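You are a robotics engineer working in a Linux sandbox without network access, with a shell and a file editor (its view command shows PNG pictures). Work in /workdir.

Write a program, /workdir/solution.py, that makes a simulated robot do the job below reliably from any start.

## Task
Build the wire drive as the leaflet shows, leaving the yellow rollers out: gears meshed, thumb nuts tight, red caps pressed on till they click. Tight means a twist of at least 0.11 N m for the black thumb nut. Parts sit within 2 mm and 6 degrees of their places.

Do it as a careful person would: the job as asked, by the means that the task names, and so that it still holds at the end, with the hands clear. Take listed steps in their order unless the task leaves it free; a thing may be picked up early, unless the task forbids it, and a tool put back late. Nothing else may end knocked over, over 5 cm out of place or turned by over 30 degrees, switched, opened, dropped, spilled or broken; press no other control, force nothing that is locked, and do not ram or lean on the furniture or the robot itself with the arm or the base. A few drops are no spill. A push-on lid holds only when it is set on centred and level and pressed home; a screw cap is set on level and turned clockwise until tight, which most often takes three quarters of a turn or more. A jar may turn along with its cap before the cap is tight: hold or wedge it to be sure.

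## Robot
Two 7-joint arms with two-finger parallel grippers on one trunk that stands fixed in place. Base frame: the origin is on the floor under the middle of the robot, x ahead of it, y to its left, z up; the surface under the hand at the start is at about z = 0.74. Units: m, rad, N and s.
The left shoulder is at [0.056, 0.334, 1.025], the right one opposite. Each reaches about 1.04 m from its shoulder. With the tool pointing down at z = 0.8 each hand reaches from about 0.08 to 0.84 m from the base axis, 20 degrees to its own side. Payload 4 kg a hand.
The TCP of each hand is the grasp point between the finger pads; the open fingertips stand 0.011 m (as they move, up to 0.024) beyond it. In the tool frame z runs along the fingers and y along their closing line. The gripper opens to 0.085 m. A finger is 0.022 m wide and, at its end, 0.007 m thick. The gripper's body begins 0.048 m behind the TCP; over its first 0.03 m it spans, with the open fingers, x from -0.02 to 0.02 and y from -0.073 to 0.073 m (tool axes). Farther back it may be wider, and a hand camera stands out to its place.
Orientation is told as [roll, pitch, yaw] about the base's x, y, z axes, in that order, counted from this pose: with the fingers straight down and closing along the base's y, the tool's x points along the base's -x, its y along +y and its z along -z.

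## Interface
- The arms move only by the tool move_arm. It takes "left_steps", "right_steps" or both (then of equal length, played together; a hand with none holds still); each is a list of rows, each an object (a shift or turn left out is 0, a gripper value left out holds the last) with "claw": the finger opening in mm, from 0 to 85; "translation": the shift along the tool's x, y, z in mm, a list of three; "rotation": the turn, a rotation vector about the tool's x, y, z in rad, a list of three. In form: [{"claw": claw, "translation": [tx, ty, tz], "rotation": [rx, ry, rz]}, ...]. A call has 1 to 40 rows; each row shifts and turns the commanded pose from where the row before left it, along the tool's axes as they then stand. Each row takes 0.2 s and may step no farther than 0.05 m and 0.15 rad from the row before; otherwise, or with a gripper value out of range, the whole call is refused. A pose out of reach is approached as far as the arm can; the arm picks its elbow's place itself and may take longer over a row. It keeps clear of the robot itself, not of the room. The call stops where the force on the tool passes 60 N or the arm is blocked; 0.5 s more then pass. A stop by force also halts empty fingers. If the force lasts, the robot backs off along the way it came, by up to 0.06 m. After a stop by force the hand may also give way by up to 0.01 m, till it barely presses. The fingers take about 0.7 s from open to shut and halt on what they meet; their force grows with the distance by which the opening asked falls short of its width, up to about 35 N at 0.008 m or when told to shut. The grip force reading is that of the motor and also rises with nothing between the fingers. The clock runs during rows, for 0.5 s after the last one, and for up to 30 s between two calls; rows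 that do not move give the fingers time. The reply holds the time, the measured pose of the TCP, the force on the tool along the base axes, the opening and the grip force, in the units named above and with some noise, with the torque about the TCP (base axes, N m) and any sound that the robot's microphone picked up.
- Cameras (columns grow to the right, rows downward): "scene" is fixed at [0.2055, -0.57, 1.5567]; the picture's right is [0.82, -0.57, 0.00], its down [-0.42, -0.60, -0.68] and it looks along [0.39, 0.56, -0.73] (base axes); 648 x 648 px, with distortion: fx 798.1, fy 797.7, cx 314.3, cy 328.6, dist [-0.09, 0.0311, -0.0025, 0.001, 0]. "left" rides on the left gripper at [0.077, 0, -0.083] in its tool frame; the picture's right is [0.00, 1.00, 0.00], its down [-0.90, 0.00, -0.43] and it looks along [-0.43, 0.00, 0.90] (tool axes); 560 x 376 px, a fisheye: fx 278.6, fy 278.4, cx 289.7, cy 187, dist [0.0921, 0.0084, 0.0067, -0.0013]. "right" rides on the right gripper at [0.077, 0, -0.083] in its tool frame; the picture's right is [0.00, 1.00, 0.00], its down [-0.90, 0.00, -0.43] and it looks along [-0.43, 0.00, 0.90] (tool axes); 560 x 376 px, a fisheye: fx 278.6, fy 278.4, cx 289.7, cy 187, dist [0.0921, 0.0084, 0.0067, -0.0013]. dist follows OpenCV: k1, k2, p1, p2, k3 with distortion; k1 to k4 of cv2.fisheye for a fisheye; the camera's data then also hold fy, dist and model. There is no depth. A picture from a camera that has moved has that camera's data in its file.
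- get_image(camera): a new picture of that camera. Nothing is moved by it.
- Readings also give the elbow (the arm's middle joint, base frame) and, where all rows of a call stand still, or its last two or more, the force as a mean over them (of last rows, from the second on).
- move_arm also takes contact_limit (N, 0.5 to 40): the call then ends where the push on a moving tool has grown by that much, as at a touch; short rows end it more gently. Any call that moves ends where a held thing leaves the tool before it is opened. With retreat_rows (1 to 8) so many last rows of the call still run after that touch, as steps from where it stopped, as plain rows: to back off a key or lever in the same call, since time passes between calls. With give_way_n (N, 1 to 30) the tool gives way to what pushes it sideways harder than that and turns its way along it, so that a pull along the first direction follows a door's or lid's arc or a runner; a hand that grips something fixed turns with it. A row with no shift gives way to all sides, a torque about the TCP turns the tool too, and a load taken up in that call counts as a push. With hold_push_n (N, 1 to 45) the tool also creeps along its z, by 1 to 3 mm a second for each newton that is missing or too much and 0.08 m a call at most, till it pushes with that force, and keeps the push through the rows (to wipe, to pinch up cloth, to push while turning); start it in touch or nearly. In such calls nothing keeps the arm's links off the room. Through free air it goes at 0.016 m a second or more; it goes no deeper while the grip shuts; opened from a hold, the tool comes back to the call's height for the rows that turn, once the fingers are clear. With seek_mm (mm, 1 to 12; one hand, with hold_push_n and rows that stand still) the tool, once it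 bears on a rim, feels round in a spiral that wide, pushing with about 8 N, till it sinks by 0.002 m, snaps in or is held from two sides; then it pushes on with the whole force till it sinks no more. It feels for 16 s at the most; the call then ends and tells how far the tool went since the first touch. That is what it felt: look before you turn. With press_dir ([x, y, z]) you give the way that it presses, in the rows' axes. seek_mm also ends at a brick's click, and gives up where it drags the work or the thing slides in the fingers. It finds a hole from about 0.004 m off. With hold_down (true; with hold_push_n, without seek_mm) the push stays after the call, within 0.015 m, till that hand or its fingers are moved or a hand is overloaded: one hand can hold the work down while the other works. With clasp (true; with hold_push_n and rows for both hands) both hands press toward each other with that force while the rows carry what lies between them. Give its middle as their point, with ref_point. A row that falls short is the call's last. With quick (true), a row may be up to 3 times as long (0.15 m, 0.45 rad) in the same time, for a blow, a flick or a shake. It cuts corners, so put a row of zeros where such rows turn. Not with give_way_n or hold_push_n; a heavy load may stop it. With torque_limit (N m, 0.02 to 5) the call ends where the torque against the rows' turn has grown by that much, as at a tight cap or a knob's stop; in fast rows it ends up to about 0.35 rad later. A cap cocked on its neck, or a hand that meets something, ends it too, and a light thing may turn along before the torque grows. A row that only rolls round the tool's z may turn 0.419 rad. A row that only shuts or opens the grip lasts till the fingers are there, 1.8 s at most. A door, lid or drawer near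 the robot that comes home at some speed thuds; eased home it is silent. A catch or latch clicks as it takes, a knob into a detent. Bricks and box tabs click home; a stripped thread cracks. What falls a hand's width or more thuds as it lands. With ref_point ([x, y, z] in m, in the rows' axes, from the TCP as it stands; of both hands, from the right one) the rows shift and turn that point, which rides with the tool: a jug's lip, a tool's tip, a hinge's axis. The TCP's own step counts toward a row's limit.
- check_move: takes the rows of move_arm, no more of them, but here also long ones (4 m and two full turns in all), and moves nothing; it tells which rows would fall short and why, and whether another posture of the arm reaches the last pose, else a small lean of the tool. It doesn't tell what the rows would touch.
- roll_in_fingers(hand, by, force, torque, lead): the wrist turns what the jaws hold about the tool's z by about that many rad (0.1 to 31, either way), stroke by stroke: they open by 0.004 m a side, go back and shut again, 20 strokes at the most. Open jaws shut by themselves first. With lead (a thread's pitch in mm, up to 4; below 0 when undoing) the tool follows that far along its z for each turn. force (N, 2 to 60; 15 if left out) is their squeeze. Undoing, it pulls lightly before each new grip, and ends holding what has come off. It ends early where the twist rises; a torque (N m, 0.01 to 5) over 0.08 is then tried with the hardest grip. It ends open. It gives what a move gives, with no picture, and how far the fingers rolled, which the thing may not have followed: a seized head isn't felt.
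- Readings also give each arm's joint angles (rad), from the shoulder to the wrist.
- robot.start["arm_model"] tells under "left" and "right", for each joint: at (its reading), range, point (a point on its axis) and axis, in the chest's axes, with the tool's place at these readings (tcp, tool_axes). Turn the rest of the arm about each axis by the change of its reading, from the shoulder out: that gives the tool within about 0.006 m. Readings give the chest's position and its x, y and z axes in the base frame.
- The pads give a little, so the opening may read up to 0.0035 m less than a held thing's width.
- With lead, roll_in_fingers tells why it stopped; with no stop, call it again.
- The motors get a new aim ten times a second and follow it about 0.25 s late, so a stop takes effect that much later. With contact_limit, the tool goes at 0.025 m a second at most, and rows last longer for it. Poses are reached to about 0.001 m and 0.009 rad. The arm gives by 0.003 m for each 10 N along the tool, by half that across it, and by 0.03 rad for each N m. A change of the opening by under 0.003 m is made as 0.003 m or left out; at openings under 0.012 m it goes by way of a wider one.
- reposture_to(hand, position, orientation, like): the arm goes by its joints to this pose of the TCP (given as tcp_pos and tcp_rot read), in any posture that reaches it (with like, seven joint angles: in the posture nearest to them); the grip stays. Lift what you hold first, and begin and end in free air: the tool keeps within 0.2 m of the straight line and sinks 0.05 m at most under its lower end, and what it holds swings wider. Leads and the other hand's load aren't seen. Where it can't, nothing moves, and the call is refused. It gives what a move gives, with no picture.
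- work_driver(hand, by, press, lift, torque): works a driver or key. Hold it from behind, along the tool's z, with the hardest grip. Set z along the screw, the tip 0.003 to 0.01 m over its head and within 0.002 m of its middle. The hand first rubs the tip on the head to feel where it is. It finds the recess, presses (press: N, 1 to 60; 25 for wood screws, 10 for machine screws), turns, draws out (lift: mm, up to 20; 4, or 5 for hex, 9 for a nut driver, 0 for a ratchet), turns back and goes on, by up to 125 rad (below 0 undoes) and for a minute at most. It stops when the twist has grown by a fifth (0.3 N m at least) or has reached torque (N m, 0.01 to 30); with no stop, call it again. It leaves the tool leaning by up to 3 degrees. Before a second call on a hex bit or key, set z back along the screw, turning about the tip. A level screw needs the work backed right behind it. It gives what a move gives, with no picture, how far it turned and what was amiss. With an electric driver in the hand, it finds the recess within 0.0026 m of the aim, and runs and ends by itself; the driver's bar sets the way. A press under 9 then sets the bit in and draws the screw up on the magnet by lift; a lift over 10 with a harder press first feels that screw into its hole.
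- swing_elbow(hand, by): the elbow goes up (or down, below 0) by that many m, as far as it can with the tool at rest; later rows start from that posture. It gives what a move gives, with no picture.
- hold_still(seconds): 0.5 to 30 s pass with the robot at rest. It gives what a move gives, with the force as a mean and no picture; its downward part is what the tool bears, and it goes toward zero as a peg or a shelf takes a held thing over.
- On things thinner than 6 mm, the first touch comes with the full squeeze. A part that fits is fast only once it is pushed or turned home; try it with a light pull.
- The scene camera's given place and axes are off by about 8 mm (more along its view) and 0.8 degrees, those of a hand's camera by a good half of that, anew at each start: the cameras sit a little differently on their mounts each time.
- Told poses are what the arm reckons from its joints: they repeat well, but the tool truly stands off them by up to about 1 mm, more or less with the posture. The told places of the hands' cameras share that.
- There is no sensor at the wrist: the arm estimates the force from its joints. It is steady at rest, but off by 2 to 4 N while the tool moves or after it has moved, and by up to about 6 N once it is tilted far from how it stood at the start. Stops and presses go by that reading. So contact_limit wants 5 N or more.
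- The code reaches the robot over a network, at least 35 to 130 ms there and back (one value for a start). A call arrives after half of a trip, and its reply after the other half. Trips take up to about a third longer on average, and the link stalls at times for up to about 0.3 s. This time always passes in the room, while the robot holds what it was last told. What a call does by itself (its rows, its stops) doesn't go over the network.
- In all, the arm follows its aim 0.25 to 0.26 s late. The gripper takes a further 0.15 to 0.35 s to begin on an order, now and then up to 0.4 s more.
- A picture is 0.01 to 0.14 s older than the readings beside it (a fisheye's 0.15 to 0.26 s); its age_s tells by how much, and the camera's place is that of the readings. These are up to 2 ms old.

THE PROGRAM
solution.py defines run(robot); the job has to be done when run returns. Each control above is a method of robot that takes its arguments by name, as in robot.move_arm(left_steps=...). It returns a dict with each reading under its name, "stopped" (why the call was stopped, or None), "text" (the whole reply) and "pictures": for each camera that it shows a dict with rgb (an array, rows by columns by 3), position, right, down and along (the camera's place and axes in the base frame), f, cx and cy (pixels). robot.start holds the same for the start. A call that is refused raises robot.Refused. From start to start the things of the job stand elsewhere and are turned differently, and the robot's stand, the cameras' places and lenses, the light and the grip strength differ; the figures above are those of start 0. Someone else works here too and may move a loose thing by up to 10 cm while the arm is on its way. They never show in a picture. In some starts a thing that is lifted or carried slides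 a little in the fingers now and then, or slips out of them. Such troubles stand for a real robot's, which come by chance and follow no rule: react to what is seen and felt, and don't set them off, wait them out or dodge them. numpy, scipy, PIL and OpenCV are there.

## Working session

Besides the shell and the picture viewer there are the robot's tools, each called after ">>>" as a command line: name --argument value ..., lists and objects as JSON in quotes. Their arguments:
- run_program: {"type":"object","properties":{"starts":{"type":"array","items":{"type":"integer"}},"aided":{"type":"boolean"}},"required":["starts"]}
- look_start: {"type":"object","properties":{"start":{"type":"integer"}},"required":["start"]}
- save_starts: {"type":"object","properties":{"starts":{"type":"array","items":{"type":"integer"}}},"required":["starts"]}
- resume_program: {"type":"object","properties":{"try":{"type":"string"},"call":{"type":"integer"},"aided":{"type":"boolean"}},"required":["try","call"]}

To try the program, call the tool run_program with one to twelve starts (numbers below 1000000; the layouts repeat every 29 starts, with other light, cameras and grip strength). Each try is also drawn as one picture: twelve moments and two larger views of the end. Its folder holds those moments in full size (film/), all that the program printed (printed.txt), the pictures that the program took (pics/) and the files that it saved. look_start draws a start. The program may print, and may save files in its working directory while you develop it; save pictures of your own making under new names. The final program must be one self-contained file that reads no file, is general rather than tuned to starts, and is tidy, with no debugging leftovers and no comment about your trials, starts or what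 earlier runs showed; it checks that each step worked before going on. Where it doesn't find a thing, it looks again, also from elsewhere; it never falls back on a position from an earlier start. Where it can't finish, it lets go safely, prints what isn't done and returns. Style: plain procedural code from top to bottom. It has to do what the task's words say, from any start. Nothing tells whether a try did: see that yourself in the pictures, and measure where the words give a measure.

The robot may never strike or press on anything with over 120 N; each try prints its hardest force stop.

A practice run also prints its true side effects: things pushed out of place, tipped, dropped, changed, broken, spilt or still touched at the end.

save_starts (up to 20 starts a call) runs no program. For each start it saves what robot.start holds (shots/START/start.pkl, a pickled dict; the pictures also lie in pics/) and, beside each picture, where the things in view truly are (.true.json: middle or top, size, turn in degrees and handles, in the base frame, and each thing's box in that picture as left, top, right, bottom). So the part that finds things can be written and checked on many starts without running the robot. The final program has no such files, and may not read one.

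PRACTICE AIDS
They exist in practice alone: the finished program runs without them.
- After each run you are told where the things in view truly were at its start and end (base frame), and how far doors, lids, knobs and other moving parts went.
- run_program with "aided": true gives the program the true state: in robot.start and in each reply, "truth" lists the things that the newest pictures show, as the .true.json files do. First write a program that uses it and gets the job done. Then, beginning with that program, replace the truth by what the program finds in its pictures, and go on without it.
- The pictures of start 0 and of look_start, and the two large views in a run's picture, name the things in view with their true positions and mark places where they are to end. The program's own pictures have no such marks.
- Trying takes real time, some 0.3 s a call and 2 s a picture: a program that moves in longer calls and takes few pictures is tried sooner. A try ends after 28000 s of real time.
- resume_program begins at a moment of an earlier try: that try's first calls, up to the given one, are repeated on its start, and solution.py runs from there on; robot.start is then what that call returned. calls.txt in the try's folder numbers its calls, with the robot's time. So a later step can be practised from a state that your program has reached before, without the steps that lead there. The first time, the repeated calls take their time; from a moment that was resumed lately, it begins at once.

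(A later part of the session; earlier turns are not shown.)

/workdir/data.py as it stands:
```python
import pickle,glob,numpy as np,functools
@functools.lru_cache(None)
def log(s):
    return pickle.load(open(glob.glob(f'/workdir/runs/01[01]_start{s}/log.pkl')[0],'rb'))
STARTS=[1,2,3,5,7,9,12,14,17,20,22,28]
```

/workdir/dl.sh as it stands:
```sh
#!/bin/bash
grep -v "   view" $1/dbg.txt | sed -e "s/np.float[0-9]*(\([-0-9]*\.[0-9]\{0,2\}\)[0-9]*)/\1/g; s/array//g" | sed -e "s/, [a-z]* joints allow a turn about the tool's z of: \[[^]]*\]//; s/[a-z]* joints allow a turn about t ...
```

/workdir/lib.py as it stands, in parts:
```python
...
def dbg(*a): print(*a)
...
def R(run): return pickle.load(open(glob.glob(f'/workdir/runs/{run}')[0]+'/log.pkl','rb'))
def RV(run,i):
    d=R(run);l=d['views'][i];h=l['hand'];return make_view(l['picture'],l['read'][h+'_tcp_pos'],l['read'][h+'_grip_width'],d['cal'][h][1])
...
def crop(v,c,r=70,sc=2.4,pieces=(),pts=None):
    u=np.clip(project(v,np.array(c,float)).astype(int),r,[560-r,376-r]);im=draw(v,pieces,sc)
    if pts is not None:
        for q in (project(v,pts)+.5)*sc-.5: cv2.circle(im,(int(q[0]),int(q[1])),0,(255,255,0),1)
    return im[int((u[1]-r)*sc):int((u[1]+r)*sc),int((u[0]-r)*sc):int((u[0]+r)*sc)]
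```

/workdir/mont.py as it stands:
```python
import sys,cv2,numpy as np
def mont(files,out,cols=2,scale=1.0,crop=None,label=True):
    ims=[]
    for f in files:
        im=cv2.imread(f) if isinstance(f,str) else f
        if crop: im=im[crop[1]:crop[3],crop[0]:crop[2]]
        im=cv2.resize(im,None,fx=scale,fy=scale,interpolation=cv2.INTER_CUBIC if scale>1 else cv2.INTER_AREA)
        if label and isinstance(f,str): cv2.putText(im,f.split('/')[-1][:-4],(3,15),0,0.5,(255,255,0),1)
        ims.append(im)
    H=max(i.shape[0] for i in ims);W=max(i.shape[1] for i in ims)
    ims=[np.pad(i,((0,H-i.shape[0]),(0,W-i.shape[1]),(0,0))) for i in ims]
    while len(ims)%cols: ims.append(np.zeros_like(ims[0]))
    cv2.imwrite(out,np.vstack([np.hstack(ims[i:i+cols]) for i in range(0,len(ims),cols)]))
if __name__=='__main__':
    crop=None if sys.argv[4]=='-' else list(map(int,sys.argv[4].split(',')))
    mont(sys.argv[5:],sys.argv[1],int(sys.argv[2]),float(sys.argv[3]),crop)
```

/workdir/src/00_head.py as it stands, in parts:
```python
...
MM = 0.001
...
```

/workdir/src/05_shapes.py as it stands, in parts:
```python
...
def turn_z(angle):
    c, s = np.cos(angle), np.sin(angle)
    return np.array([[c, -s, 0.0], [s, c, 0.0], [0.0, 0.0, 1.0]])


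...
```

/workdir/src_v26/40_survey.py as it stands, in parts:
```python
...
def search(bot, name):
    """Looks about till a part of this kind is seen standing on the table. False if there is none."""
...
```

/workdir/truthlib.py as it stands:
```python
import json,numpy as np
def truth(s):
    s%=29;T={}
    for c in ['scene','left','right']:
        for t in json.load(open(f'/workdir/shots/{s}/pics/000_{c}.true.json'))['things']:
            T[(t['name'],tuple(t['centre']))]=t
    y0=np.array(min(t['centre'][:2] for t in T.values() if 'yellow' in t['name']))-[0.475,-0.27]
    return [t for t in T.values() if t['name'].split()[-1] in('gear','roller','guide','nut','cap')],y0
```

>>> run_program --starts '[109,113,114,115,116,118]' --aided true

```text
start 109: the program ran to its end; ended at 2689 s after 1200 calls; force stops 0; side effects: none; picture: runs/033_start109/film.png
truly, at the start (base frame, m): drive gear middle [0.658, 0.278, 0.75], turned 83.0 degrees; grooved blue roller middle [0.667, 0.021, 0.746], turned 128.0 degrees; drive gear middle [0.395, 0.34, 0.75], turned -149.0 degrees; grooved blue roller middle [0.763, 0.06, 0.746], turned -53.0 degrees; drive gear middle [0.494, 0.199, 0.75], turned 113.0 degrees; plain black roller middle [0.696, -0.054, 0.746], turned 103.0 degrees; drive gear middle [0.753, 0.328, 0.75], turned 113.0 degrees; plain black roller middle [0.509, 0.058, 0.746], turned -94.0 degrees; brass wire guide middle [0.568, 0.368, 0.754], turned 113.0 degrees; black thumb nut middle [0.609, 0.424, 0.753], turned 166.0 degrees; red axle cap middle [0.607, 0.231, 0.746], turned -12.0 degrees; black thumb nut middle [0.531, 0.267, 0.753], turned 109.0 degrees; red axle cap middle [0.768, -0.007, 0.746], turned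 -127.0 degrees; grooved yellow roller middle [0.575, -0.12, 0.746], turned -90.0 degrees; grooved yellow roller middle [0.643, -0.12, 0.746], turned -90.0 degrees
truly, at the end (base frame, m): drive gear middle [0.643, 0.11, 0.796], turned 108.0 degrees; grooved blue roller middle [0.607, 0.17, 0.8], turned 65.0 degrees; drive gear middle [0.607, 0.17, 0.796], turned -154.0 degrees; grooved blue roller middle [0.504, 0.136, 0.746], turned 127.0 degrees; drive gear middle [0.205, 0.018, 0.056], turned -160.0 degrees; plain black roller middle [0.696, -0.054, 0.746], turned 103.0 degrees; drive gear middle [0.643, 0.17, 0.796], turned -156.0 degrees; plain black roller middle [0.509, 0.058, 0.746], turned -94.0 degrees; brass wire guide middle [0.568, 0.368, 0.754], turned 113.0 degrees; black thumb nut middle [0.609, 0.424, 0.753], turned 166.0 degrees; red axle cap middle [0.607, 0.231, 0.746], turned -12.0 degrees; black thumb nut middle [0.531, 0.267, 0.753], turned 109.0 degrees; red axle cap middle [0.768, -0.007, 0.746], turned -127.0 degrees; silver nozzle middle [0.6, -0.43, 0.897], turned -90.0 degrees; burnt insulator middle [0.58, -0.32, 0.746], turned -90.0 degrees; red tray middle [0.63, -0.58, 0.752], turned -90.0 degrees
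truly, parts that move: light switch rocker turns from -7 (shut) to 7 (open) degrees: 7 at the start, 7 to 7 on the way, 7 at the end
The gear slipped out of the fingers.
  gear at [-18  30  -2] tilt 180 (true 0, off 11.9)
  gear at [128 188 -36] tilt 1 (true 0, off 0.7)
  gear at [-18 -30  -2] tilt 180 (true 0, off 11.9)
  gear at [-17 -29  -2] tilt 175 (true 0, off 12.5)
  gear at [-18 -30  -2] tilt 180 (true 0, off 12.0)
  gear at [-18 -30  -2] tilt 180 (true 0, off 11.9)
  gear at [-143    5  -36] tilt 0 (true 0, off 0.3)
The gear slipped out of the fingers.
  gear at [-12  -7  16] tilt 116 (true 116, off 0.7)
  gear at [-120   12  -36] tilt 0 (true 0, off 0.8)
The blue roller slipped out of the fingers.
  blue roller at [141 -80 -40] tilt 0 (true 0, off 0.7)
  blue roller at [-120   -4  -39] tilt 1 (true 0, off 0.5)
The blue roller slipped out of the fingers.
  blue roller at [-194  -77  -40] tilt 1
  blue roller at [-19 -30  11] tilt 19 (true 162, off 0.4)
The blue roller slipped out of the fingers.
  blue roller at [-19 -35   6] tilt 0 (true 180, off 0.9)
  blue roller at [-120   20  -39] tilt 1
  blue roller at [-18 -29  12] tilt 20 (true 160, off 0.5)
  blue roller at [-20 -33   6] tilt 1
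  blue roller at [-121   -4  -40] tilt 1
  blue roller at [-19 -29  10] tilt 15 (true 166, off 0.2)
  blue roller at [-121   -3  -39] tilt 1 (true 180, off 0.5)
  blue roller at [-17 -31  10] tilt 14 (true 166, off 0.7)
  blue roller at [-120   -4  -39] tilt 1 (true 180, off 0.5)
  blue roller at [-18 -31  12] tilt 18 (true 162, off 0.9)
  blue roller at [-17 -33  10] tilt 13 (true 166, off 0.2)
The blue roller slipped out of the fingers.
  blue roller at [-116   86  -40] tilt 2
  blue roller at [-18 -30  10] tilt 14 (true 166, off 0.8)
  blue roller at [-121   -4  -40] tilt 2 (true 180, off 0.7)
  blue roller at [-20 -33   6] tilt 0
  blue roller at [-121   -4  -40] tilt 1 (true 180, off 0.7)
Stopped, as the blue roller could not be fitted. Not done: blue roller, black roller, black roller, guide, thumb nut, thumb nut, cap, cap
real 4610 s, clock 2689, pictures 430

start 113: the program ran to its end; ended at 2940 s after 1233 calls; force stops 0; side effects: none; picture: runs/033_start113/film.png
truly, at the start (base frame, m): drive gear middle [0.528, 0.22, 0.75], turned -121.0 degrees; grooved blue roller middle [0.468, 0.002, 0.746], turned 103.0 degrees; drive gear middle [0.451, 0.188, 0.75], turned 57.0 degrees; grooved blue roller middle [0.695, -0.185, 0.746], turned -100.0 degrees; drive gear middle [0.716, 0.002, 0.75], turned 163.0 degrees; plain black roller middle [0.583, -0.084, 0.746], turned 47.0 degrees; drive gear middle [0.642, 0.211, 0.75], turned -131.0 degrees; plain black roller middle [0.695, -0.104, 0.746], turned 132.0 degrees; brass wire guide middle [0.447, 0.264, 0.754], turned 128.0 degrees; black thumb nut middle [0.693, 0.145, 0.753], turned 177.0 degrees; red axle cap middle [0.506, -0.063, 0.746], turned -89.0 degrees;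 black thumb nut middle [0.66, 0.047, 0.753], turned -89.0 degrees; red axle cap middle [0.638, 0.136, 0.746], turned -105.0 degrees; grooved yellow roller middle [0.525, -0.17, 0.746], turned -90.0 degrees; grooved yellow roller middle [0.593, -0.17, 0.746], turned -90.0 degrees; silver nozzle middle [0.55, -0.48, 0.897], turned -90.0 degrees
truly, at the end (base frame, m): drive gear middle [0.557, 0.06, 0.796], turned -47.0 degrees; grooved blue roller middle [0.557, 0.121, 0.8], turned 92.0 degrees; drive gear middle [0.557, 0.12, 0.796], turned 86.0 degrees; grooved blue roller middle [0.557, 0.06, 0.8], turned -59.0 degrees; drive gear middle [0.593, 0.06, 0.796], turned -163.0 degrees; plain black roller middle [0.593, 0.12, 0.8], turned 20.0 degrees; drive gear middle [0.593, 0.12, 0.796], turned -36.0 degrees; plain black roller middle [0.593, 0.06, 0.8], turned 19.0 degrees; brass wire guide middle [0.575, 0.09, 0.808], turned 90.0 degrees; black thumb nut middle [0.557, 0.12, 0.82], turned -131.0 degrees; red axle cap middle [0.593, 0.12, 0.813], turned 157.0 degrees; black thumb nut middle [0.557, 0.06, 0.82], turned 74.0 degrees; silver nozzle middle [0.55, -0.48, 0.897], turned -90.0 degrees; burnt insulator middle [0.53, -0.37, 0.746], turned -90.0 degrees; grooved yellow roller middle [0.525, -0.17, 0.746], turned -90.0 degrees; grooved yellow roller middle [0.593, -0.17, 0.746], turned -90.0 degrees
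The gear slipped out of the fingers.
  gear at [-18  29  10] tilt 0 (true 0, off 0.4)
  gear at [-118   -4  -36] tilt 0 (true 0, off 0.3)
The gear slipped out of the fingers.
  gear at [-121    3  -35] tilt 0 (true 0, off 0.8)
The black roller slipped out of the fingers.
  black roller at [ 33 -55  11] tilt 17 (true 17, off 0.6)
  black roller at [-118   -3  -40] tilt 3 (true 0, off 0.4)
The guide slipped out of the fingers.
  guide at [-184   -8  -39] tilt 91 (true 90, off 0.8)
  guide at [-119   -1  -32] tilt 0 (true 0, off 0.4)
The thumb nut slipped out of the fingers.
  thumb nut at [134 165 -32] tilt 180 (true 180, off 1.6)
  thumb nut at [-121   20  -33] tilt 89 (true 90, off 0.7)
  thumb nut at [-119   31  -32] tilt 2 (true 0, off 0.6)
The thumb nut slipped out of the fingers.
  thumb nut at [ 63 -74 -33] tilt 178 (true 180, off 0.3)
  thumb nut at [-117   13  -33] tilt 88 (true 90, off 1.0)
  thumb nut at [-134   -5  -32] tilt 1 (true 0, off 0.6)
The cap slipped out of the fingers.
  cap at [22 -1 14] tilt 125 (true 123, off 0.8)
  cap at [32  0 12] tilt 83 (true 83, off 1.3)
  cap at [-118   -2  -34] tilt 83 (true 83, off 1.1)
  cap at [-114   26  -39] tilt 3 (true 0, off 1.1)
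  cap at [-118   -3  -39] tilt 2 (true 0, off 0.8)
The cap slipped out of the fingers.
  cap at [16 28 35] tilt 40 (true 0, off 8.7)
Stopped, as no cap was found. Not done: cap
real 3691 s, clock 2940, pictures 430

start 114: the program ran to its end; ended at 1673 s after 652 calls; force stops 0; side effects: none; picture: runs/033_start114/film.png
truly, at the start (base frame, m): drive gear middle [0.354, 0.173, 0.75], turned -20.0 degrees; grooved blue roller middle [0.463, 0.18, 0.746], turned -25.0 degrees; drive gear middle [0.474, 0.302, 0.75], turned -21.0 degrees; grooved blue roller middle [0.681, -0.156, 0.746], turned -9.0 degrees; drive gear middle [0.473, -0.119, 0.75], turned 110.0 degrees; plain black roller middle [0.418, -0.02, 0.746], turned -107.0 degrees; drive gear middle [0.391, 0.079, 0.75], turned -12.0 degrees; plain black roller middle [0.371, -0.149, 0.746], turned 75.0 degrees; brass wire guide middle [0.529, 0.201, 0.754], turned -170.0 degrees; black thumb nut middle [0.607, -0.029, 0.753], turned -132.0 degrees; red axle cap middle [0.547, -0.099, 0.746], turned -21.0 degrees; black thumb nut middle [0.578, 0.276, 0.753], turned 13.0 degrees; red axle cap middle [0.642, -0.089, 0.746], turned 166.0 degrees; grooved yellow roller middle [0.475, -0.22, 0.746], turned -90.0 degrees; grooved yellow roller middle [0.543, -0.22, 0.746], turned -90.0 degrees; silver nozzle middle [0.5, -0.53, 0.897], turned -90.0 degrees
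truly, at the end (base frame, m): drive gear middle [0.507, 0.07, 0.796], turned 7.0 degrees; grooved blue roller middle [0.506, 0.01, 0.8], turned 12.0 degrees; drive gear middle [0.507, 0.01, 0.796], turned 53.0 degrees; grooved blue roller middle [0.507, 0.07, 0.8], turned 40.0 degrees; drive gear middle [0.543, 0.01, 0.796], turned 159.0 degrees; plain black roller middle [0.543, 0.07, 0.8], turned 109.0 degrees; drive gear middle [0.543, 0.07, 0.796], turned 102.0 degrees; plain black roller middle [0.543, 0.01, 0.8], turned 109.0 degrees; brass wire guide middle [0.525, 0.04, 0.808], turned -93.0 degrees; black thumb nut middle [0.507, 0.01, 0.82], turned -29.0 degrees; red axle cap middle [0.543, 0.07, 0.813], turned 114.0 degrees; black thumb nut middle [0.507, 0.07, 0.82], turned -11.0 degrees; red axle cap middle [0.543, 0.01, 0.813], turned 180.0 degrees; silver nozzle middle [0.5, -0.53, 0.897], turned -90.0 degrees; burnt insulator middle [0.48, -0.42, 0.746], turned -90.0 degrees; grooved yellow roller middle [0.475, -0.22, 0.746], turned -90.0 degrees
The blue roller slipped out of the fingers.
  blue roller at [-35  99 -39] tilt 2 (true 180, off 0.6)
The black roller slipped out of the fingers.
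  black roller at [-37  -3  20] tilt 23 (true 23, off 0.2)
  black roller at [-140    1  -40] tilt 3 (true 0, off 1.1)
The guide slipped out of the fingers.
  guide at [181 144 -40] tilt 90 (true 90, off 0.8)
  guide at [-142    0  -32] tilt 179 (true 180, off 0.2)
  guide at [-143   42  -35] tilt 90 (true 90, off 0.5)
  guide at [-142   50  -31] tilt 1 (true 0, off 0.9)
The thumb nut slipped out of the fingers.
  thumb nut at [  2 -23  32] tilt 89 (true 90, off 0.9)
  thumb nut at [-141    1  -34] tilt 91 (true 90, off 0.3)
  thumb nut at [-136  -58  -33] tilt 2 (true 0, off 0.8)
The cap slipped out of the fingers.
  cap at [  23 -188  -40] tilt 178 (true 180, off 0.5)
  cap at [-142    1  -34] tilt 82 (true 83, off 1.0)
  cap at [-142  -53  -40] tilt 2 (true 0, off 0.7)
The wire drive is built.
real 1903 s, clock 1673, pictures 174

start 115: the program ran to its end; ended at 979 s after 504 calls; force stops 0; side effects: none; picture: runs/033_start115/film.png
truly, at the start (base frame, m): drive gear middle [0.513, -0.13, 0.75], turned -97.0 degrees; grooved blue roller middle [0.727, -0.211, 0.746], turned -6.0 degrees; drive gear middle [0.696, 0.243, 0.75], turned -15.0 degrees; grooved blue roller middle [0.735, 0.098, 0.746], turned -133.0 degrees; drive gear middle [0.749, -0.078, 0.75], turned 85.0 degrees; plain black roller middle [0.762, 0.0, 0.746], turned -57.0 degrees; drive gear middle [0.738, 0.35, 0.75], turned -140.0 degrees; plain black roller middle [0.593, 0.262, 0.746], turned 149.0 degrees; brass wire guide middle [0.777, 0.15, 0.754], turned -150.0 degrees; black thumb nut middle [0.59, 0.378, 0.753], turned 157.0 degrees; red axle cap middle [0.556, 0.128, 0.746], turned -139.0 degrees; black thumb nut middle [0.646, 0.341, 0.753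], turned -86.0 degrees; red axle cap middle [0.599, -0.075, 0.746], turned -131.0 degrees; grooved yellow roller middle [0.575, -0.22, 0.746], turned -90.0 degrees; grooved yellow roller middle [0.643, -0.22, 0.746], turned -90.0 degrees
truly, at the end (base frame, m): drive gear middle [0.607, 0.07, 0.796], turned 67.0 degrees; grooved blue roller middle [0.626, 0.01, 0.812], turned 116.0 degrees; drive gear middle [0.607, 0.01, 0.796], turned 34.0 degrees; grooved blue roller middle [0.735, 0.098, 0.746], turned -133.0 degrees; drive gear middle [0.643, 0.07, 0.796], turned -177.0 degrees; plain black roller middle [0.762, 0.0, 0.746], turned -57.0 degrees; drive gear middle [0.643, 0.01, 0.796], turned -126.0 degrees; plain black roller middle [0.593, 0.262, 0.746], turned 149.0 degrees; brass wire guide middle [0.777, 0.15, 0.754], turned -150.0 degrees; black thumb nut middle [0.59, 0.378, 0.753], turned 157.0 degrees; red axle cap middle [0.556, 0.128, 0.746], turned -139.0 degrees; black thumb nut middle [0.646, 0.341, 0.753], turned -86.0 degrees; red axle cap middle [0.599, -0.075, 0.746], turned -131.0 degrees; silver nozzle middle [0.6, -0.53, 0.897], turned -90.0 degrees; burnt insulator middle [0.58, -0.42, 0.746], turned -90.0 degrees; grooved yellow roller middle [0.575, -0.22, 0.746], turned -90.0 degrees
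The gear slipped out of the fingers.
  gear at [-141  -55  -35] tilt 0 (true 0, off 0.6)
The gear slipped out of the fingers.
  gear at [168 203 -35] tilt 1 (true 0, off 1.0)
  gear at [-121    0  -35] tilt 0 (true 0, off 0.4)
  gear at [-121    0  -35] tilt 0 (true 0, off 1.2)
The blue roller slipped out of the fingers.
Stopped, as no blue roller was found. Not done: blue roller, blue roller, black roller, black roller, guide, thumb nut, thumb nut, cap, cap
real 1099 s, clock 979, pictures 190

start 116: the program ran to its end; ended at 3441 s after 1502 calls; force stops 0; side effects: none; picture: runs/033_start116/film.png
truly, at the start (base frame, m): drive gear middle [0.686, 0.061, 0.75], turned -128.0 degrees; grooved blue roller middle [0.556, -0.17, 0.746], turned -15.0 degrees; drive gear middle [0.593, -0.091, 0.75], turned -74.0 degrees; grooved blue roller middle [0.622, -0.179, 0.746], turned 104.0 degrees; drive gear middle [0.578, 0.137, 0.75], turned 112.0 degrees; plain black roller middle [0.714, -0.274, 0.746], turned 148.0 degrees; drive gear middle [0.431, 0.276, 0.75], turned -129.0 degrees; plain black roller middle [0.368, -0.142, 0.746], turned 18.0 degrees; brass wire guide middle [0.648, 0.157, 0.754], turned -2.0 degrees; black thumb nut middle [0.643, 0.252, 0.753], turned 19.0 degrees; red axle cap middle [0.458, -0.132, 0.746], turned 65.0 degrees; black thumb nut middle [0.704, -0.02, 0.753], turned -7.0 degrees; red axle cap middle [0.422, -0.081, 0.746], turned -156.0 degrees; grooved yellow roller middle [0.543, -0.27, 0.746], turned -90.0 degrees; grooved yellow roller middle [0.475, -0.27, 0.746], turned -90.0 degrees; wire drive leaflet middle [0.856, -0.035, 0.873], turned -90.0 degrees
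truly, at the end (base frame, m): drive gear middle [0.543, -0.04, 0.796], turned -143.0 degrees; grooved blue roller middle [0.506, 0.021, 0.8], turned 5.0 degrees; drive gear middle [0.543, 0.02, 0.796], turned 163.0 degrees; grooved blue roller middle [0.507, -0.041, 0.8], turned -179.0 degrees; drive gear middle [0.507, 0.02, 0.796], turned 126.0 degrees; plain black roller middle [0.543, -0.04, 0.8], turned -156.0 degrees; drive gear middle [0.507, -0.04, 0.796], turned 75.0 degrees; plain black roller middle [0.543, 0.02, 0.8], turned 41.0 degrees; brass wire guide middle [0.507, -0.009, 0.8], turned 91.0 degrees; black thumb nut middle [0.643, 0.252, 0.753], turned 19.0 degrees; red axle cap middle [0.458, -0.132, 0.746], turned 65.0 degrees; black thumb nut middle [0.73, 0.011, 0.753], turned -7.0 degrees; red axle cap middle [0.422, -0.081, 0.746], turned -156.0 degrees; silver nozzle middle [0.5, -0.58, 0.897], turned -90.0 degrees; burnt insulator middle [0.48, -0.47, 0.746], turned -90.0 degrees; grooved yellow roller middle [0.475, -0.27, 0.746], turned -90.0 degrees
truly, parts that move: light switch rocker turns from -7 (shut) to 7 (open) degrees: 7 at the start, 7 to 7 on the way, 7 at the end
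The gear slipped out of the fingers.
  gear at [-51  41  10] tilt 0 (true 0, off 1.4)
  gear at [-141    2  -36] tilt 0 (true 0, off 0.8)
The gear slipped out of the fingers.
  gear at [155  -1 -33] tilt 132 (true 132, off 0.2)
  gear at [-155  -27  -36] tilt 0 (true 0, off 0.7)
The blue roller slipped out of the fingers.
  blue roller at [-19 -29  22] tilt 19 (true 19, off 1.0)
  blue roller at [-141    1  -39] tilt 1 (true 0, off 0.8)
The guide slipped out of the fingers.
  guide at [-20   2  15] tilt 76 (true 77, off 0.9)
  guide at [-19   2  15] tilt 76 (true 77, off 0.9)
  guide at [-18   2  14] tilt 78 (true 76, off 0.5)
  guide at [-19   1  18] tilt 69 (true 76, off 3.1)
  guide at [-18   1  15] tilt 76 (true 76, off 0.7)
  guide at [-18   1  14] tilt 76 (true 76, off 0.8)
  guide at [-29   4  17] tilt 89 (true 89, off 1.1)
  guide at [-25   4  16] tilt 78 (true 77, off 0.7)
  guide at [-20   2  15] tilt 79 (true 77, off 1.1)
  guide at [-20   3  15] tilt 78 (true 77, off 0.2)
  guide at [-18  -2  15] tilt 103 (true 76, off 1.0)
  guide at [-18   1  15] tilt 74 (true 76, off 1.1)
  guide at [-31   5  17] tilt 87 (true 87, off 1.2)
  guide at [-27   4  17] tilt 78 (true 77, off 1.0)
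  guide at [-25   3  16] tilt 77 (true 77, off 1.1)
  guide at [-33  -1  17] tilt 91 (true 90, off 1.1)
  guide at [-31   0  17] tilt 90 (true 90, off 1.1)
  guide at [-29  -1  17] tilt 77 (true 77, off 0.2)
  guide at [-27  -1  17] tilt 77 (true 77, off 1.2)
  guide at [-21   2  20] tilt 110 (true 76, off 5.0)
  guide at [-18   1  15] tilt 103 (true 76, off 0.8)
  guide at [-23  -2  17] tilt 77 (true 76, off 0.5)
  guide at [-18   0  15] tilt 74 (true 76, off 1.4)
  guide at [-18   1  15] tilt 76 (true 76, off 1.0)
  guide at [-32  -3  17] tilt 90 (true 90, off 0.4)
  guide at [-26  -3  17] tilt 78 (true 77, off 0.4)
  guide at [-21  -1  15] tilt 77 (true 77, off 0.4)
  guide at [-21  -3  15] tilt 78 (true 77, off 0.9)
  guide at [-19   1  15] tilt 75 (true 76, off 1.6)
Stopped, as the guide could not be fitted. Not done: guide, thumb nut, thumb nut, cap, cap
real 4023 s, clock 3441, pictures 547

start 118: the program ran to its end; ended at 7875 s after 3703 calls; force stops 0; side effects: none; picture: runs/033_start118/film.png
truly, at the start (base frame, m): drive gear middle [0.61, -0.193, 0.75], turned 107.0 degrees; grooved blue roller middle [0.754, -0.234, 0.746], turned 30.0 degrees; drive gear middle [0.367, 0.022, 0.75], turned -14.0 degrees; grooved blue roller middle [0.65, -0.112, 0.746], turned 105.0 degrees; drive gear middle [0.453, 0.308, 0.75], turned -1.0 degrees; plain black roller middle [0.44, -0.241, 0.746], turned 83.0 degrees; drive gear middle [0.724, 0.168, 0.75], turned 166.0 degrees; plain black roller middle [0.442, -0.156, 0.746], turned 142.0 degrees; brass wire guide middle [0.738, 0.113, 0.754], turned 79.0 degrees; black thumb nut middle [0.555, -0.182, 0.753], turned -156.0 degrees; red axle cap middle [0.477, -0.063, 0.746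], turned 58.0 degrees; black thumb nut middle [0.636, 0.32, 0.753], turned -127.0 degrees; red axle cap middle [0.703, -0.003, 0.746], turned 163.0 degrees; grooved yellow roller middle [0.525, -0.27, 0.746], turned -90.0 degrees; grooved yellow roller middle [0.593, -0.27, 0.746], turned -90.0 degrees; copper contact tip middle [0.55, -0.58, 0.927], turned -90.0 degrees
truly, at the end (base frame, m): drive gear middle [0.557, -0.04, 0.796], turned -128.0 degrees; grooved blue roller middle [0.557, -0.039, 0.8], turned 179.0 degrees; drive gear middle [0.593, 0.02, 0.796], turned -31.0 degrees; grooved blue roller middle [0.557, 0.02, 0.8], turned 130.0 degrees; drive gear middle [0.557, 0.02, 0.796], turned 4.0 degrees; plain black roller middle [0.594, 0.02, 0.8], turned 131.0 degrees; drive gear middle [0.593, -0.04, 0.796], turned 101.0 degrees; plain black roller middle [0.594, -0.04, 0.8], turned -100.0 degrees; brass wire guide middle [0.575, -0.01, 0.808], turned -93.0 degrees; black thumb nut middle [0.557, 0.02, 0.82], turned -138.0 degrees; red axle cap middle [0.477, -0.063, 0.746], turned 58.0 degrees; black thumb nut middle [0.594, -0.266, 0.763], turned -102.0 degrees; red axle cap middle [0.703, -0.003, 0.746], turned 163.0 degrees; silver nozzle middle [0.55, -0.58, 0.897], turned -90.0 degrees; burnt insulator middle [0.53, -0.47, 0.746], turned -90.0 degrees; grooved yellow roller middle [0.525, -0.27, 0.746], turned -90.0 degrees
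The gear slipped out of the fingers.
  gear at [-18  30  17] tilt 3 (true 3, off 0.7)
  gear at [-118   25  -35] tilt 1 (true 0, off 0.7)
The gear slipped out of the fingers.
  gear at [ 18 -27  27] tilt 16 (true 16, off 0.8)
  gear at [-142   25  -35] tilt 0 (true 0, off 0.4)
  blue roller at [-119   25  -40] tilt 1 (true 0, off 0.8)
The blue roller slipped out of the fingers.
  blue roller at [-98  31 -39] tilt 1 (true 180, off 0.9)
The black roller slipped out of the fingers.
  black roller at [ -6 -46  27] tilt 3 (true 3, off 0.4)
  black roller at [-118   25  -40] tilt 4 (true 0, off 0.3)
  guide at [-142    1  -32] tilt 1 (true 0, off 0.8)
The guide slipped out of the fingers.
  guide at [-86  -5 -39] tilt 88 (true 90, off 0.6)
  guide at [-141   41  -40] tilt 90 (true 90, off 0.6)
  guide at [-144   23  -32] tilt 1 (true 0, off 0.9)
The thumb nut slipped out of the fingers.
  thumb nut at [-21 -34  24] tilt 143 (true 0, off 64.5)
  thumb nut at [-22 -29  23] tilt 134 (true 0, off 59.7)
  thumb nut at [-22 -34  23] tilt 145 (true 0, off 64.2)
  thumb nut at [-18 -24  24] tilt 135 (true 0, off 53.8)
  thumb nut at [-18 -24  24] tilt 135 (true 0, off 54.1)
  thumb nut at [-22 -28  24] tilt 134 (true 0, off 58.3)
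  thumb nut at [-22 -33  23] tilt 145 (true 0, off 63.9)
  thumb nut at [-18 -31  25] tilt 35 (true 0, off 60.9)
  thumb nut at [-22 -29  22] tilt 136 (true 0, off 60.0)
  thumb nut at [-22 -29  22] tilt 135 (true 0, off 60.0)
  thumb nut at [-22 -28  24] tilt 136 (true 0, off 58.2)
Stopped, as no thumb nut was found. Not done: thumb nut, cap, cap
real 7113 s, clock 7875, pictures 1571
```

```bash
cd /workdir && ./dl.sh runs/033_start109 165 | grep -v -E " part |down err|entry err|holes|set down gap|changed by as much| cal |pinion" | awk '$1<900' | head -80
```

```text
  81.8 PICK gear left [0.394 0.342 0.774 1.04  0.   ] direct True free 6.000 cost 1.823
 102.8 aim gear gear [394.439 339.487 749.769] [ 0.132 -2.193  0.32 ] yaw 0.192 fit 0.894 score 0.380 {gear: 1.968, black roller: 0.010}
 108.0 held 0.019 shift [0.421 0.471 0.   ] twist -0.002 fit 0.749
 109.8 place ('gear', -18, 30, 0, 0) [0.607 0.17  0.821 0.978 0.   ] free 5.470 cost 3.044
 117.9 gap -0.200 [ 0.205 -0.085] [-1.8, 1.5, 4.6]
 122.6 inspect ('gear', -18, 30, 0, 0) [-0.091  0.075  0.331] -0.014 0.850
 122.6 PICK gear left [0.493 0.199 0.775 0.65  0.   ] direct True free 6.000 cost 1.698
 130.2 aim gear gear [493.817 199.175 749.769] [1.074 0.141 0.   ] yaw 0.231 fit 0.891 score 0.378 {gear: 5.436, thumb nut: 0.015, black roller: 0.074}
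 135.5 held 0.018 shift [-0.409 -0.039  0.   ] twist -0.017 fit 0.727
 142.1 FORCED ('gear', -18, -30, 0, 0) 80.334
 142.1    call 73 hold_still {heard: thud}
 165.6 examine plate gear 5 (([-17.886,  30.024,  -1.677]), 179.94, 0.77, 0.26)
 165.6 FOUND gear at [-18  30  -2] tilt 180 (true 0, off 11.9)
 165.6 RESCUE left [0.61  0.175 0.808 4.121 0.   ] entry 0.000 end 1.000 width 0.040 free -0.933 cost 29.809
 196.1 hover [ 0.127  0.006 -0.195] 0.804
 200.7 blocked
 200.7 held 0.045
 203.6 new thing [ 855.218 -138.422  749.769] 1.000
 231.4 examine gear [ 855.218 -138.422  739.449] 5 None
 255.0 examine plate gear 5 (([22.037, -2.578, 19.95 ]), 138.04, 0.36, 0.09)
 362.3 new thing [697.842 165.033 749.769] 0.679
 386.9 examine gear [697.842 165.033 739.769] 5 (([690.676, 164.655, 758.339]), 55.51, 0.30, 0.04)
 386.9 new thing [737.632 323.58  749.449] 0.679
 411.2 examine gear [737.632 323.58  739.769] 5 (([752.44 , 328.448, 750.094]), 0.51, 0.86, 0.23)
 411.2 FOUND gear at [128 188 -36] tilt 1 (true 0, off 0.7)
 411.2 PICK gear left [0.658 0.278 0.774 0.91  0.   ] direct True free 6.000 cost 1.925
 425.8 aim gear gear [657.759 278.593 749.769] [-0.054  0.298  0.32 ] yaw 0.052 fit 0.906 score 0.371 {gear: 4.528, thumb nut: 0.045}
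 431.2 held 0.018 shift [ 0.377 -0.343  0.   ] twist 0.048 fit 0.731
 433.0 place ('gear', -18, -30, 0, 0) [0.607 0.11  0.821 2.086 0.   ] free 5.470 cost 3.379
 441.4 gap -0.200 [-0.174 -0.191] [-1.9, 0.7, 3.4]
 446.4 inspect ('gear', -18, -30, 0, 0) [-0.266 -0.265 -0.257] 0.003 0.801
 446.4 PICK gear left [0.752 0.328 0.775 0.745 0.   ] direct True free 4.552 cost 5.451
 455.4 aim gear gear [752.619 328.494 749.769] [ 0.179  0.046 -0.325] yaw 0.225 fit 0.888 score 0.354 {gear: 7.734}
 460.6 held 0.018 shift [-0.136  0.178  0.   ] twist 0.007 fit 0.704
 462.4 place ('gear', 18, 30, 0, 0) [0.643 0.171 0.821 2.321 0.   ] free 5.470 cost 3.532
 471.6 gap 0.100 [ 0.509 -0.528] [-1.4, 0.9, 5.1]
 476.3 inspect ('gear', 18, 30, 0, 0) [ 0.257  0.12  -0.775] -0.000 0.861
 582.4 examine plate gear 5 (([-17.962, -30.214,  -1.692]), 179.85, 0.79, 0.29)
 582.4 FOUND gear at [-18 -30  -2] tilt 180 (true 0, off 11.9)
 582.4 DRAG left [0.588 0.096 0.818 0.643 0.   ] entry -0.020 free 0.617 cost 17.073
 628.5 drag touch -0.404 [-0.3, -0.3, 0.2]
 631.3 dragged [-16.017 -11.874  -1.104] [0.0, 0.2, -0.3]
 649.0 examine plate gear 5 (([-17.216, -29.398,  -2.248]), 175.26, 0.55, 0.19)
 754.1 new thing [698.904 166.663 749.769] 0.793
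 773.1 examine gear [698.904 166.663 739.769] 5 (([687.362, 163.284, 759.894]), 55.82, 0.25, 0.04)
 773.1 new thing [827.542 284.522 749.769] 0.654
 797.5 examine gear [827.542 284.522 739.769] 5 (([841.132, 291.011, 744.612]), 62.87, 0.34, 0.07)
 797.5 new thing [628.582  78.925 749.449] 0.379
 822.3 examine gear [628.582  78.925 739.769] 5 (([614.283,  82.265, 755.439]), 66.77, 0.32, 0.02)
 822.3 new thing [824.012 202.864 749.769] 0.577
 846.6 examine gear [824.012 202.864 739.769] 5 (([834.51 , 199.867, 749.998]), 114.45, 0.45, 0.10)
 846.6 new thing [675.974 176.927 749.769] 0.333
 871.5 examine gear [675.974 176.927 739.769] 5 (([691.016, 162.284, 762.1  ]), 38.30, 0.20, 0.02)
 871.5 new thing [826.42  229.295 749.769] 0.483
 895.4 examine gear [826.42  229.295 739.769] 5 (([839.329, 227.53 , 757.756]), 114.44, 0.46, 0.10)
 895.4 new thing [ 598.237 -243.108  749.449] 0.536
```

```bash
cd /workdir && grep -E "examine plate|FORCED|new thing|examine" runs/033_start115/dbg.txt | grep -v "   view" | sed -e "s/np.float[0-9]*(\([-0-9]*\.[0-9]\{0,2\}\)[0-9]*)/\1/g; s/array//g" | cut -c1-140 | awk '$1>400' | head -12; grep -E "view .*views_round" runs/033_start115/dbg.txt | awk '$1>430' | head -5 | cut -c1-60;  echo; ./dl.sh runs/033_start113 150 | awk '/FORCED \(.cap., 18, -30/{f=1} f' | grep -v -E "holes|changed by as much" | head -40
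```

```text
 400.9 examine gear [502.853  39.558 739.533] 5 (([504.853,  39.837, 750.267]), 0.39, 0.83, 0.40)
 459.0 FORCED ('blue roller', -18, 30, 8, 8) 116.476
 477.5 examine plate blue roller 5 None
 560.5 new thing [670.678 -77.942 749.533] 0.500
 578.7 examine blue roller [670.678 -77.942 739.785] 5 None
 578.7 new thing [640.107 -22.773 749.785] 0.204
 600.7 examine blue roller [640.107 -22.773 739.785] 5 None
 600.7 new thing [664.866 -17.285 749.785] 0.207
 622.4 examine blue roller [664.866 -17.285 739.785] 5 None
 622.4 new thing [ 892.127 -243.453  749.785] 0.500
 643.9 examine blue roller [ 892.127 -243.453  739.785] 5 None
 643.9 new thing [ 842.608 -119.593  749.785] 0.321
 466.3    view 73 call 248 ['views_round', 'look_from'] [0.4
 469.1    view 74 call 250 ['views_round', 'look_from'] [0.8
 471.9    view 75 call 252 ['views_round', 'look_from'] [0.7
 474.7    view 76 call 254 ['views_round', 'look_from'] [0.4
 477.5    view 77 call 256 ['views_round', 'look_from'] [0.3

1854.8 FORCED ('cap', 18, -30, 20.8, 21.8) 98.546
1854.8    call 708 hold_still {heard: thud}
1878.1 examine plate cap 5 (([15.893, 28.486, 35.495]), 40.27, 0.40, 0.18)
1964.6 new thing [590.068  18.459 750.378] 0.400
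1983.8 examine cap [590.068  18.459 739.779] 5 None
1983.8 new thing [620.43  134.063 749.779] 0.411
2005.8 examine cap [620.43  134.063 739.779] 5 None
2005.8 new thing [296.263 157.808 749.779] 0.500
2027.8 examine cap [296.263 157.808 739.779] 5 None
2027.8 new thing [758.549 -85.681 749.779] 0.467
2049.8 examine cap [758.549 -85.681 739.779] 5 None
2049.8 new thing [616.164  34.284 750.378] 0.093
2071.8 examine cap [616.164  34.284 739.779] 5 None
2071.8 new thing [629.083  59.681 750.378] 0.089
2093.8 examine cap [629.083  59.681 739.779] 5 None
2093.8 new thing [ 543.812 -175.196  750.378] 0.196
2121.5 examine cap [ 543.812 -175.196  740.378] 5 None
2121.5 new thing [ 639.701 -300.422  750.378] 0.278
2143.4 examine cap [ 639.701 -300.422  740.378] 5 None
2143.4 new thing [ 529.852 -363.727  750.378] 0.304
2165.2 examine cap [ 529.852 -363.727  740.378] 5 None
2165.2 new thing [ 548.808 -294.096  750.378] 0.214
2187.4 examine cap [ 548.808 -294.096  740.378] 5 None
2187.4 new thing [807.762 127.238 749.779] 0.111
2215.2 examine cap [807.762 127.238 739.779] 5 None
2215.2 new thing [241.794 103.873 750.378] 0.058
2237.9 examine cap [241.794 103.873 739.779] 4 None
2237.9 new thing [814.606 148.346 749.779] 0.036
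2258.7 examine cap [814.606 148.346 739.779] 5 None
2258.7 new thing [805.728  93.031 749.779] 0.017
2281.4 examine cap [805.728  93.031 739.779] 5 None
2281.4 new thing [821.338 200.241 749.779] 0.056
2303.8 examine cap [821.338 200.241 739.779] 5 None
2303.8 new thing [801.829  55.882 749.779] 0.000
2326.4 examine cap [801.829  55.882 739.779] 5 None
2326.4 new thing [799.375  14.112 749.779] 0.000
2348.9 examine cap [799.375  14.112 739.779] 5 None
2348.9 new thing [235.716  56.377 750.378] 0.000
2371.4 examine cap [235.716  56.377 739.779] 4 None
2371.4 FOUND cap at [16 28 35] tilt 40 (true 0, off 8.7)
```

```bash
cd /workdir && ./dl.sh runs/033_start116 150 | awk '/FORCED \(.guide/{f=1} f' | grep -v -E "holes|changed by as much|FOUND|hover" | head -56
```

```text
 798.6 FORCED ('guide', 0, 0, 8, 8) 27.170
 820.1 examine plate guide 5 (([-19.581,   2.142,  15.486]), 76.31, 0.70, 0.32)
 820.1 RESCUE left [ 0.506 -0.007  0.83   1.405  0.2  ] entry 0.000 end 0.200 width 0.028 free 6.000 cost 14.389
 849.8 down err [-0.077  0.866  0.013]
 851.1 bad width 0.020
 852.5 held 0.041
 871.6 examine plate guide 5 (([-18.973,   2.223,  15.165]), 75.61, 0.70, 0.30)
 871.6 RESCUE right [ 0.506 -0.008  0.83  -1.692  0.2  ] entry 0.000 end 0.200 width 0.028 free 5.656 cost 14.994
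 911.5 down err [-0.251 -0.058  0.214]
 912.7 bad width 0.020
 913.8 held 0.042
 933.4 examine plate guide 5 (([-17.8  ,   1.806,  14.461]), 78.42, 0.68, 0.29)
 933.4 DRAG right [ 0.496 -0.007  0.833 -0.423  0.   ] entry -0.020 free 5.993 cost -11.685
 968.2 drag touch 0.227 [-0.3, 0.9, 0.9]
 970.9 dragged [-18.064   8.771  -0.873] [-0.8, -1.5, 1.0]
 987.6 examine plate guide 5 (([-19.251,   1.115,  18.117]), 68.97, 0.44, 0.23)
1076.2 new thing [571.757  37.562 749.109] 0.222
1095.2 examine guide [571.757  37.562 739.95 ] 5 (([583.891,  26.999, 745.534]), 74.98, 0.42, 0.06)
1095.2 new thing [535.29  -74.019 749.95 ] 0.214
1118.4 examine guide [535.29  -74.019 739.95 ] 5 None
1118.4 new thing [587.84 -33.74 749.95] 0.185
1140.5 examine guide [587.84 -33.74 739.95] 5 (([588.394, -36.41 , 755.767]), 75.98, 0.25, 0.06)
1140.5 new thing [555.309 -72.065 749.95 ] 0.179
1163.9 examine guide [555.309 -72.065 739.95 ] 5 None
1163.9 new thing [202.695  22.485 749.95 ] 0.379
1186.4 examine guide [202.695  22.485 739.95 ] 5 None
1186.4 new thing [576.428 -50.802 749.109] 0.086
1207.0 examine guide [576.428 -50.802 739.95 ] 5 None
1207.0 new thing [585.287  18.282 749.95 ] 0.086
1229.4 examine guide [585.287  18.282 739.95 ] 5 (([588.023,  19.455, 758.257]), 36.61, 0.32, 0.10)
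1229.4 new thing [ 759.492 -239.56   749.95 ] 0.333
1251.6 examine guide [ 759.492 -239.56   739.95 ] 5 None
1251.6 new thing [ 761.704 -103.593  749.95 ] 0.250
1274.0 examine guide [ 761.704 -103.593  739.95 ] 5 None
1274.0 new thing [759.276  44.599 749.95 ] 0.232
1296.5 examine guide [759.276  44.599 739.95 ] 5 None
1296.5 new thing [760.835  65.303 749.95 ] 0.172
1318.9 examine guide [760.835  65.303 739.95 ] 5 None
1318.9 new thing [517.818 386.117 749.109] 0.281
1345.9 examine guide [517.818 386.117 739.109] 5 None
1345.9 new thing [ 494.898 -394.949  749.95 ] 0.232
1372.6 examine guide [ 494.898 -394.949  739.95 ] 5 (([ 510.292, -403.73 ,  754.415]), 63.62, 0.42, 0.16)
1372.6 new thing [765.008 108.361 749.95 ] 0.089
1396.6 examine guide [765.008 108.361 739.95 ] 5 None
1396.6 new thing [ 475.855 -464.452  749.95 ] 0.241
1416.8 examine guide [ 475.855 -464.452  739.95 ] 5 None
1416.8 new thing [765.183 129.989 749.95 ] 0.071
1444.5 examine guide [765.183 129.989 739.109] 5 None
1444.5 new thing [767.458   6.003 749.95 ] 0.036
1467.1 examine guide [767.458   6.003 739.109] 5 None
1467.1 new thing [ 584.575 -400.196  749.95 ] 0.167
1494.3 examine guide [ 584.575 -400.196  739.95 ] 5 (([ 569.261, -403.57 ,  753.048]), 59.46, 0.39, 0.21)
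1494.3 RESCUE left [ 0.506 -0.009  0.829  1.924  0.   ] entry 0.000 end 0.000 width 0.028 free 5.742 cost 15.763
1521.8 down err [-0.365 -0.147 -0.859]
1523.2 bad width 0.020
1524.3 held 0.050
```

```bash
cd /workdir && cat > t_v.py <<'EOF'
from lib import *
def first_views(run,t,n=5):
    out=[]
    for l in open(glob.glob(f'runs/{run}')[0]+'/dbg.txt'):
        w=l.split()
        if len(w)>2 and w[1]=='view' and 'views_round' in l and float(w[0])>t: out.append(int(w[2]))
        if len(out)==n: return out
def row(run,t,c,r=55,sc=1.75):
    vs=first_views(run,t);d=R(run);pl=d['cal'][d['views'][vs[0]]['hand']][0]
    p=pl[:3]+turn_z(pl[3])@np.array(c)*MM
    print(run,vs)
    return np.hstack([cv2.resize(crop(RV(run,i),p,r,sc),(192,192)) for i in vs])
if __name__=='__main__':
    cv2.imwrite('v/a.png',np.vstack([row('033_start115',459,(1,-30,26)),row('033_start116',798,(-19,2,15)),row('033_start113',1854,(0,0,0),130,.74)]))
    d=R('033_start113')
    for i,l in enumerate(d['views']):
        if i>=first_views('033_start113',1854)[0]:
            for t in l['truth'] or []:
                if 'cap' in t['name'] and t['centre'][2]<.8: print(i,t['name'],t['centre'],t.get('tilt'));break
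            else: continue
            break
EOF
python3 t_v.py; ./dl.sh runs/033_start118 150 | awk '/FORCED \(.thumb/{f=1} f' | grep -v -E "holes|changed by as much|FOUND|hover" | head -14
```

```text
033_start115 [73, 74, 75, 76, 77]
033_start116 [121, 122, 123, 124, 125]
033_start113 [197, 198, 199, 200, 201]
197 red axle cap [0.182, -0.073, 0.052] 0
1247.3 FORCED ('thumb nut', -18, -30, 20.8, 26.5) 69.377
1251.6 new thing [664.618  63.362 749.223] 1.000
1265.6 examine thumb nut [664.618  63.362 739.223] 5 None
1288.4 examine plate thumb nut 5 (([-21.407, -34.262,  23.592]), 143.02, 0.37, 0.21)
1333.3 new thing [646.454 -38.987 750.213] 0.793
1347.4 examine thumb nut [646.454 -38.987 740.213] 5 (([634.206, -27.958, 756.762]), 43.37, 0.20, 0.04)
1373.1 new thing [ 593.511 -378.634  750.213] 0.700
1387.9 examine thumb nut [ 593.511 -378.634  740.213] 5 None
1395.2 new thing [259.66   18.951 750.213] 1.000
1411.6 examine thumb nut [259.66   18.951 740.213] 5 (([245.789,  16.624, 759.114]), 42.32, 0.21, 0.11)
1411.6 new thing [253.462  -0.226 750.213] 0.778
1433.3 examine thumb nut [253.462  -0.226 740.213] 5 (([238.222,   2.619, 746.469]), 4.34, 0.28, 0.13)
1451.4 new thing [ 542.533 -391.659  749.223] 0.750
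1469.8 examine thumb nut [ 542.533 -391.659  740.213] 5 (([ 556.601, -401.139,  744.122]), 27.15, 0.38, 0.08)
```

View /workdir/v/a.png

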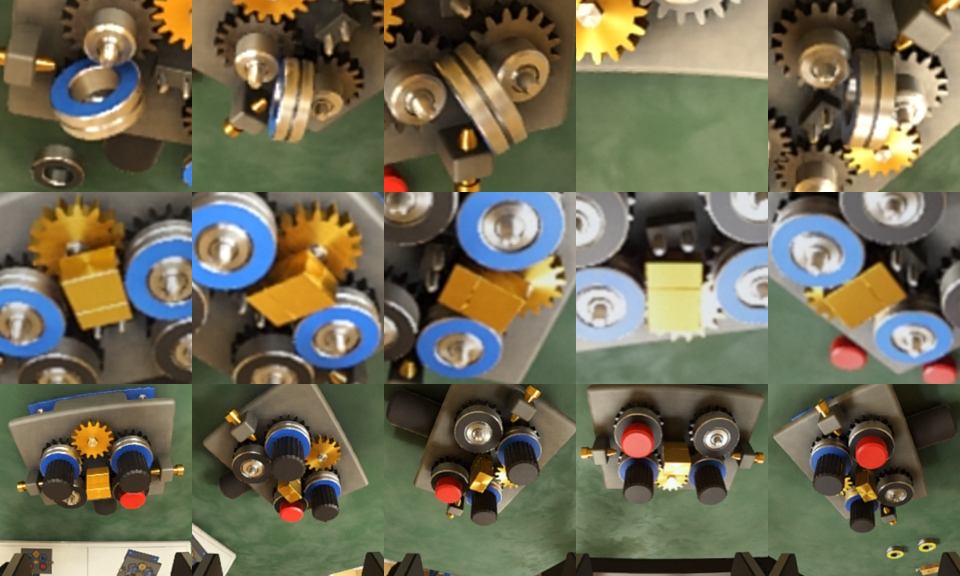

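```bash
cd /workdir && python3 - <<'EOF'
import glob,re,numpy as np
n=0
for f in sorted(glob.glob('runs/02[037]_*/dbg.txt')+glob.glob('runs/03[12]_*/dbg.txt')):
    L=[re.sub(r'np.float\d*|array','',l) for l in open(f) if '   view' not in l]
    pl=[np.array(re.search(r'\[(.*?)\]',l)[1].split(),float) for l in L if ' cal ' in l][-1]
    slips=open(f.replace('dbg','printed')).read().count('slipped')
    for i,l in enumerate(L):
        if 'left the tool' in l or ' thud' in l:
            prev=[x.split()[1] for x in L[:i] if not x.split()[1]=='call'][-1]
            pick=[x for x in L[:i] if ' PICK ' in x or 'RESCUE' in x][-1]
            nxt=[x for x in L[i:] if ' examine ' in x and re.search(r'\((0\.[5-9]|1\.0)\d*\), \(0\.[2-9]',x)]
            w=''
            if nxt:
                m=re.search(r'\(\(\[(.*?)\]\), \((.*?)\)',nxt[0]);p=np.array(m[1].split(','),float)
                if 'plate' not in nxt[0]: p-=pl[:3]
                w='%s tilt %.0f'%(np.round(p),float(m[2]))
            print(f.split('/')[1],l.split()[0],'thud' if 'thud' in l else 'left','after',prev,'|',' '.join(pick.split()[2:4]),'->',w)
    n+=slips
print(n,'slips')
EOF
```

```text
020_start28 265.6 left after held | gear left -> 
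020_start3 120.0 left after held | gear left -> 
020_start3 140.8 left after place | gear left -> 
020_start3 461.5 thud after set | gear left -> 
020_start7 366.8 left after held | guide left -> 
020_start7 587.1 left after held | guide left -> 
020_start7 618.6 left after set | guide left -> 
023_start37 290.1 left after held | black roller -> [ 132. -148.  -40.] tilt 3
023_start39 285.0 left after place | black roller -> [ 33. 128. -40.] tilt 3
023_start39 432.6 thud after place | guide left -> [-85.  54. -39.] tilt 91
023_start44 925.5 thud after place | cap right -> [ 77. -61. -34.] tilt 83
023_start45 339.0 left after held | guide left -> [125. 123. -36.] tilt 91
023_start45 434.5 left after held | guide left -> [-87. -30. -41.] tilt 90
023_start45 476.1 thud after set | left [0.433 -> [-181.   51.  -40.] tilt 90
027_start79 177.7 thud after place | gear left -> [ 60. 194. -36.] tilt 180
027_start79 219.5 left after held | left [ -> [ 58. 209. -36.] tilt 180
027_start79 408.5 left after held | blue roller -> [  95. -192.  -40.] tilt 1
027_start79 505.2 left after place | black roller -> [-53. -40.   6.] tilt 1
031_start88 182.9 left after entry | gear left -> [ 19. -33.  27.] tilt 21
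031_start88 398.5 left after held | blue roller -> [162. -24. -39.] tilt 1
031_start88 565.4 left after held | guide left -> [-224.  209.  -40.] tilt 91
031_start89 164.1 thud after place | gear left -> [-82.  98. -36.] tilt 0
032_start101 85.4 left after held | gear right -> [  40. -114.  -36.] tilt 0
032_start104 263.4 thud after held | blue roller -> [ -27. -114.  -40.] tilt 1
032_start104 268.0 left after held | blue roller -> [ -27. -114.  -40.] tilt 1
032_start104 268.7 left after held | blue roller -> [ -27. -114.  -40.] tilt 1
032_start96 344.6 left after held | black roller -> [-139.   73.  -40.] tilt 3
032_start96 386.4 left after held | black roller -> [-121.  108.  -39.] tilt 2
25 slips
```

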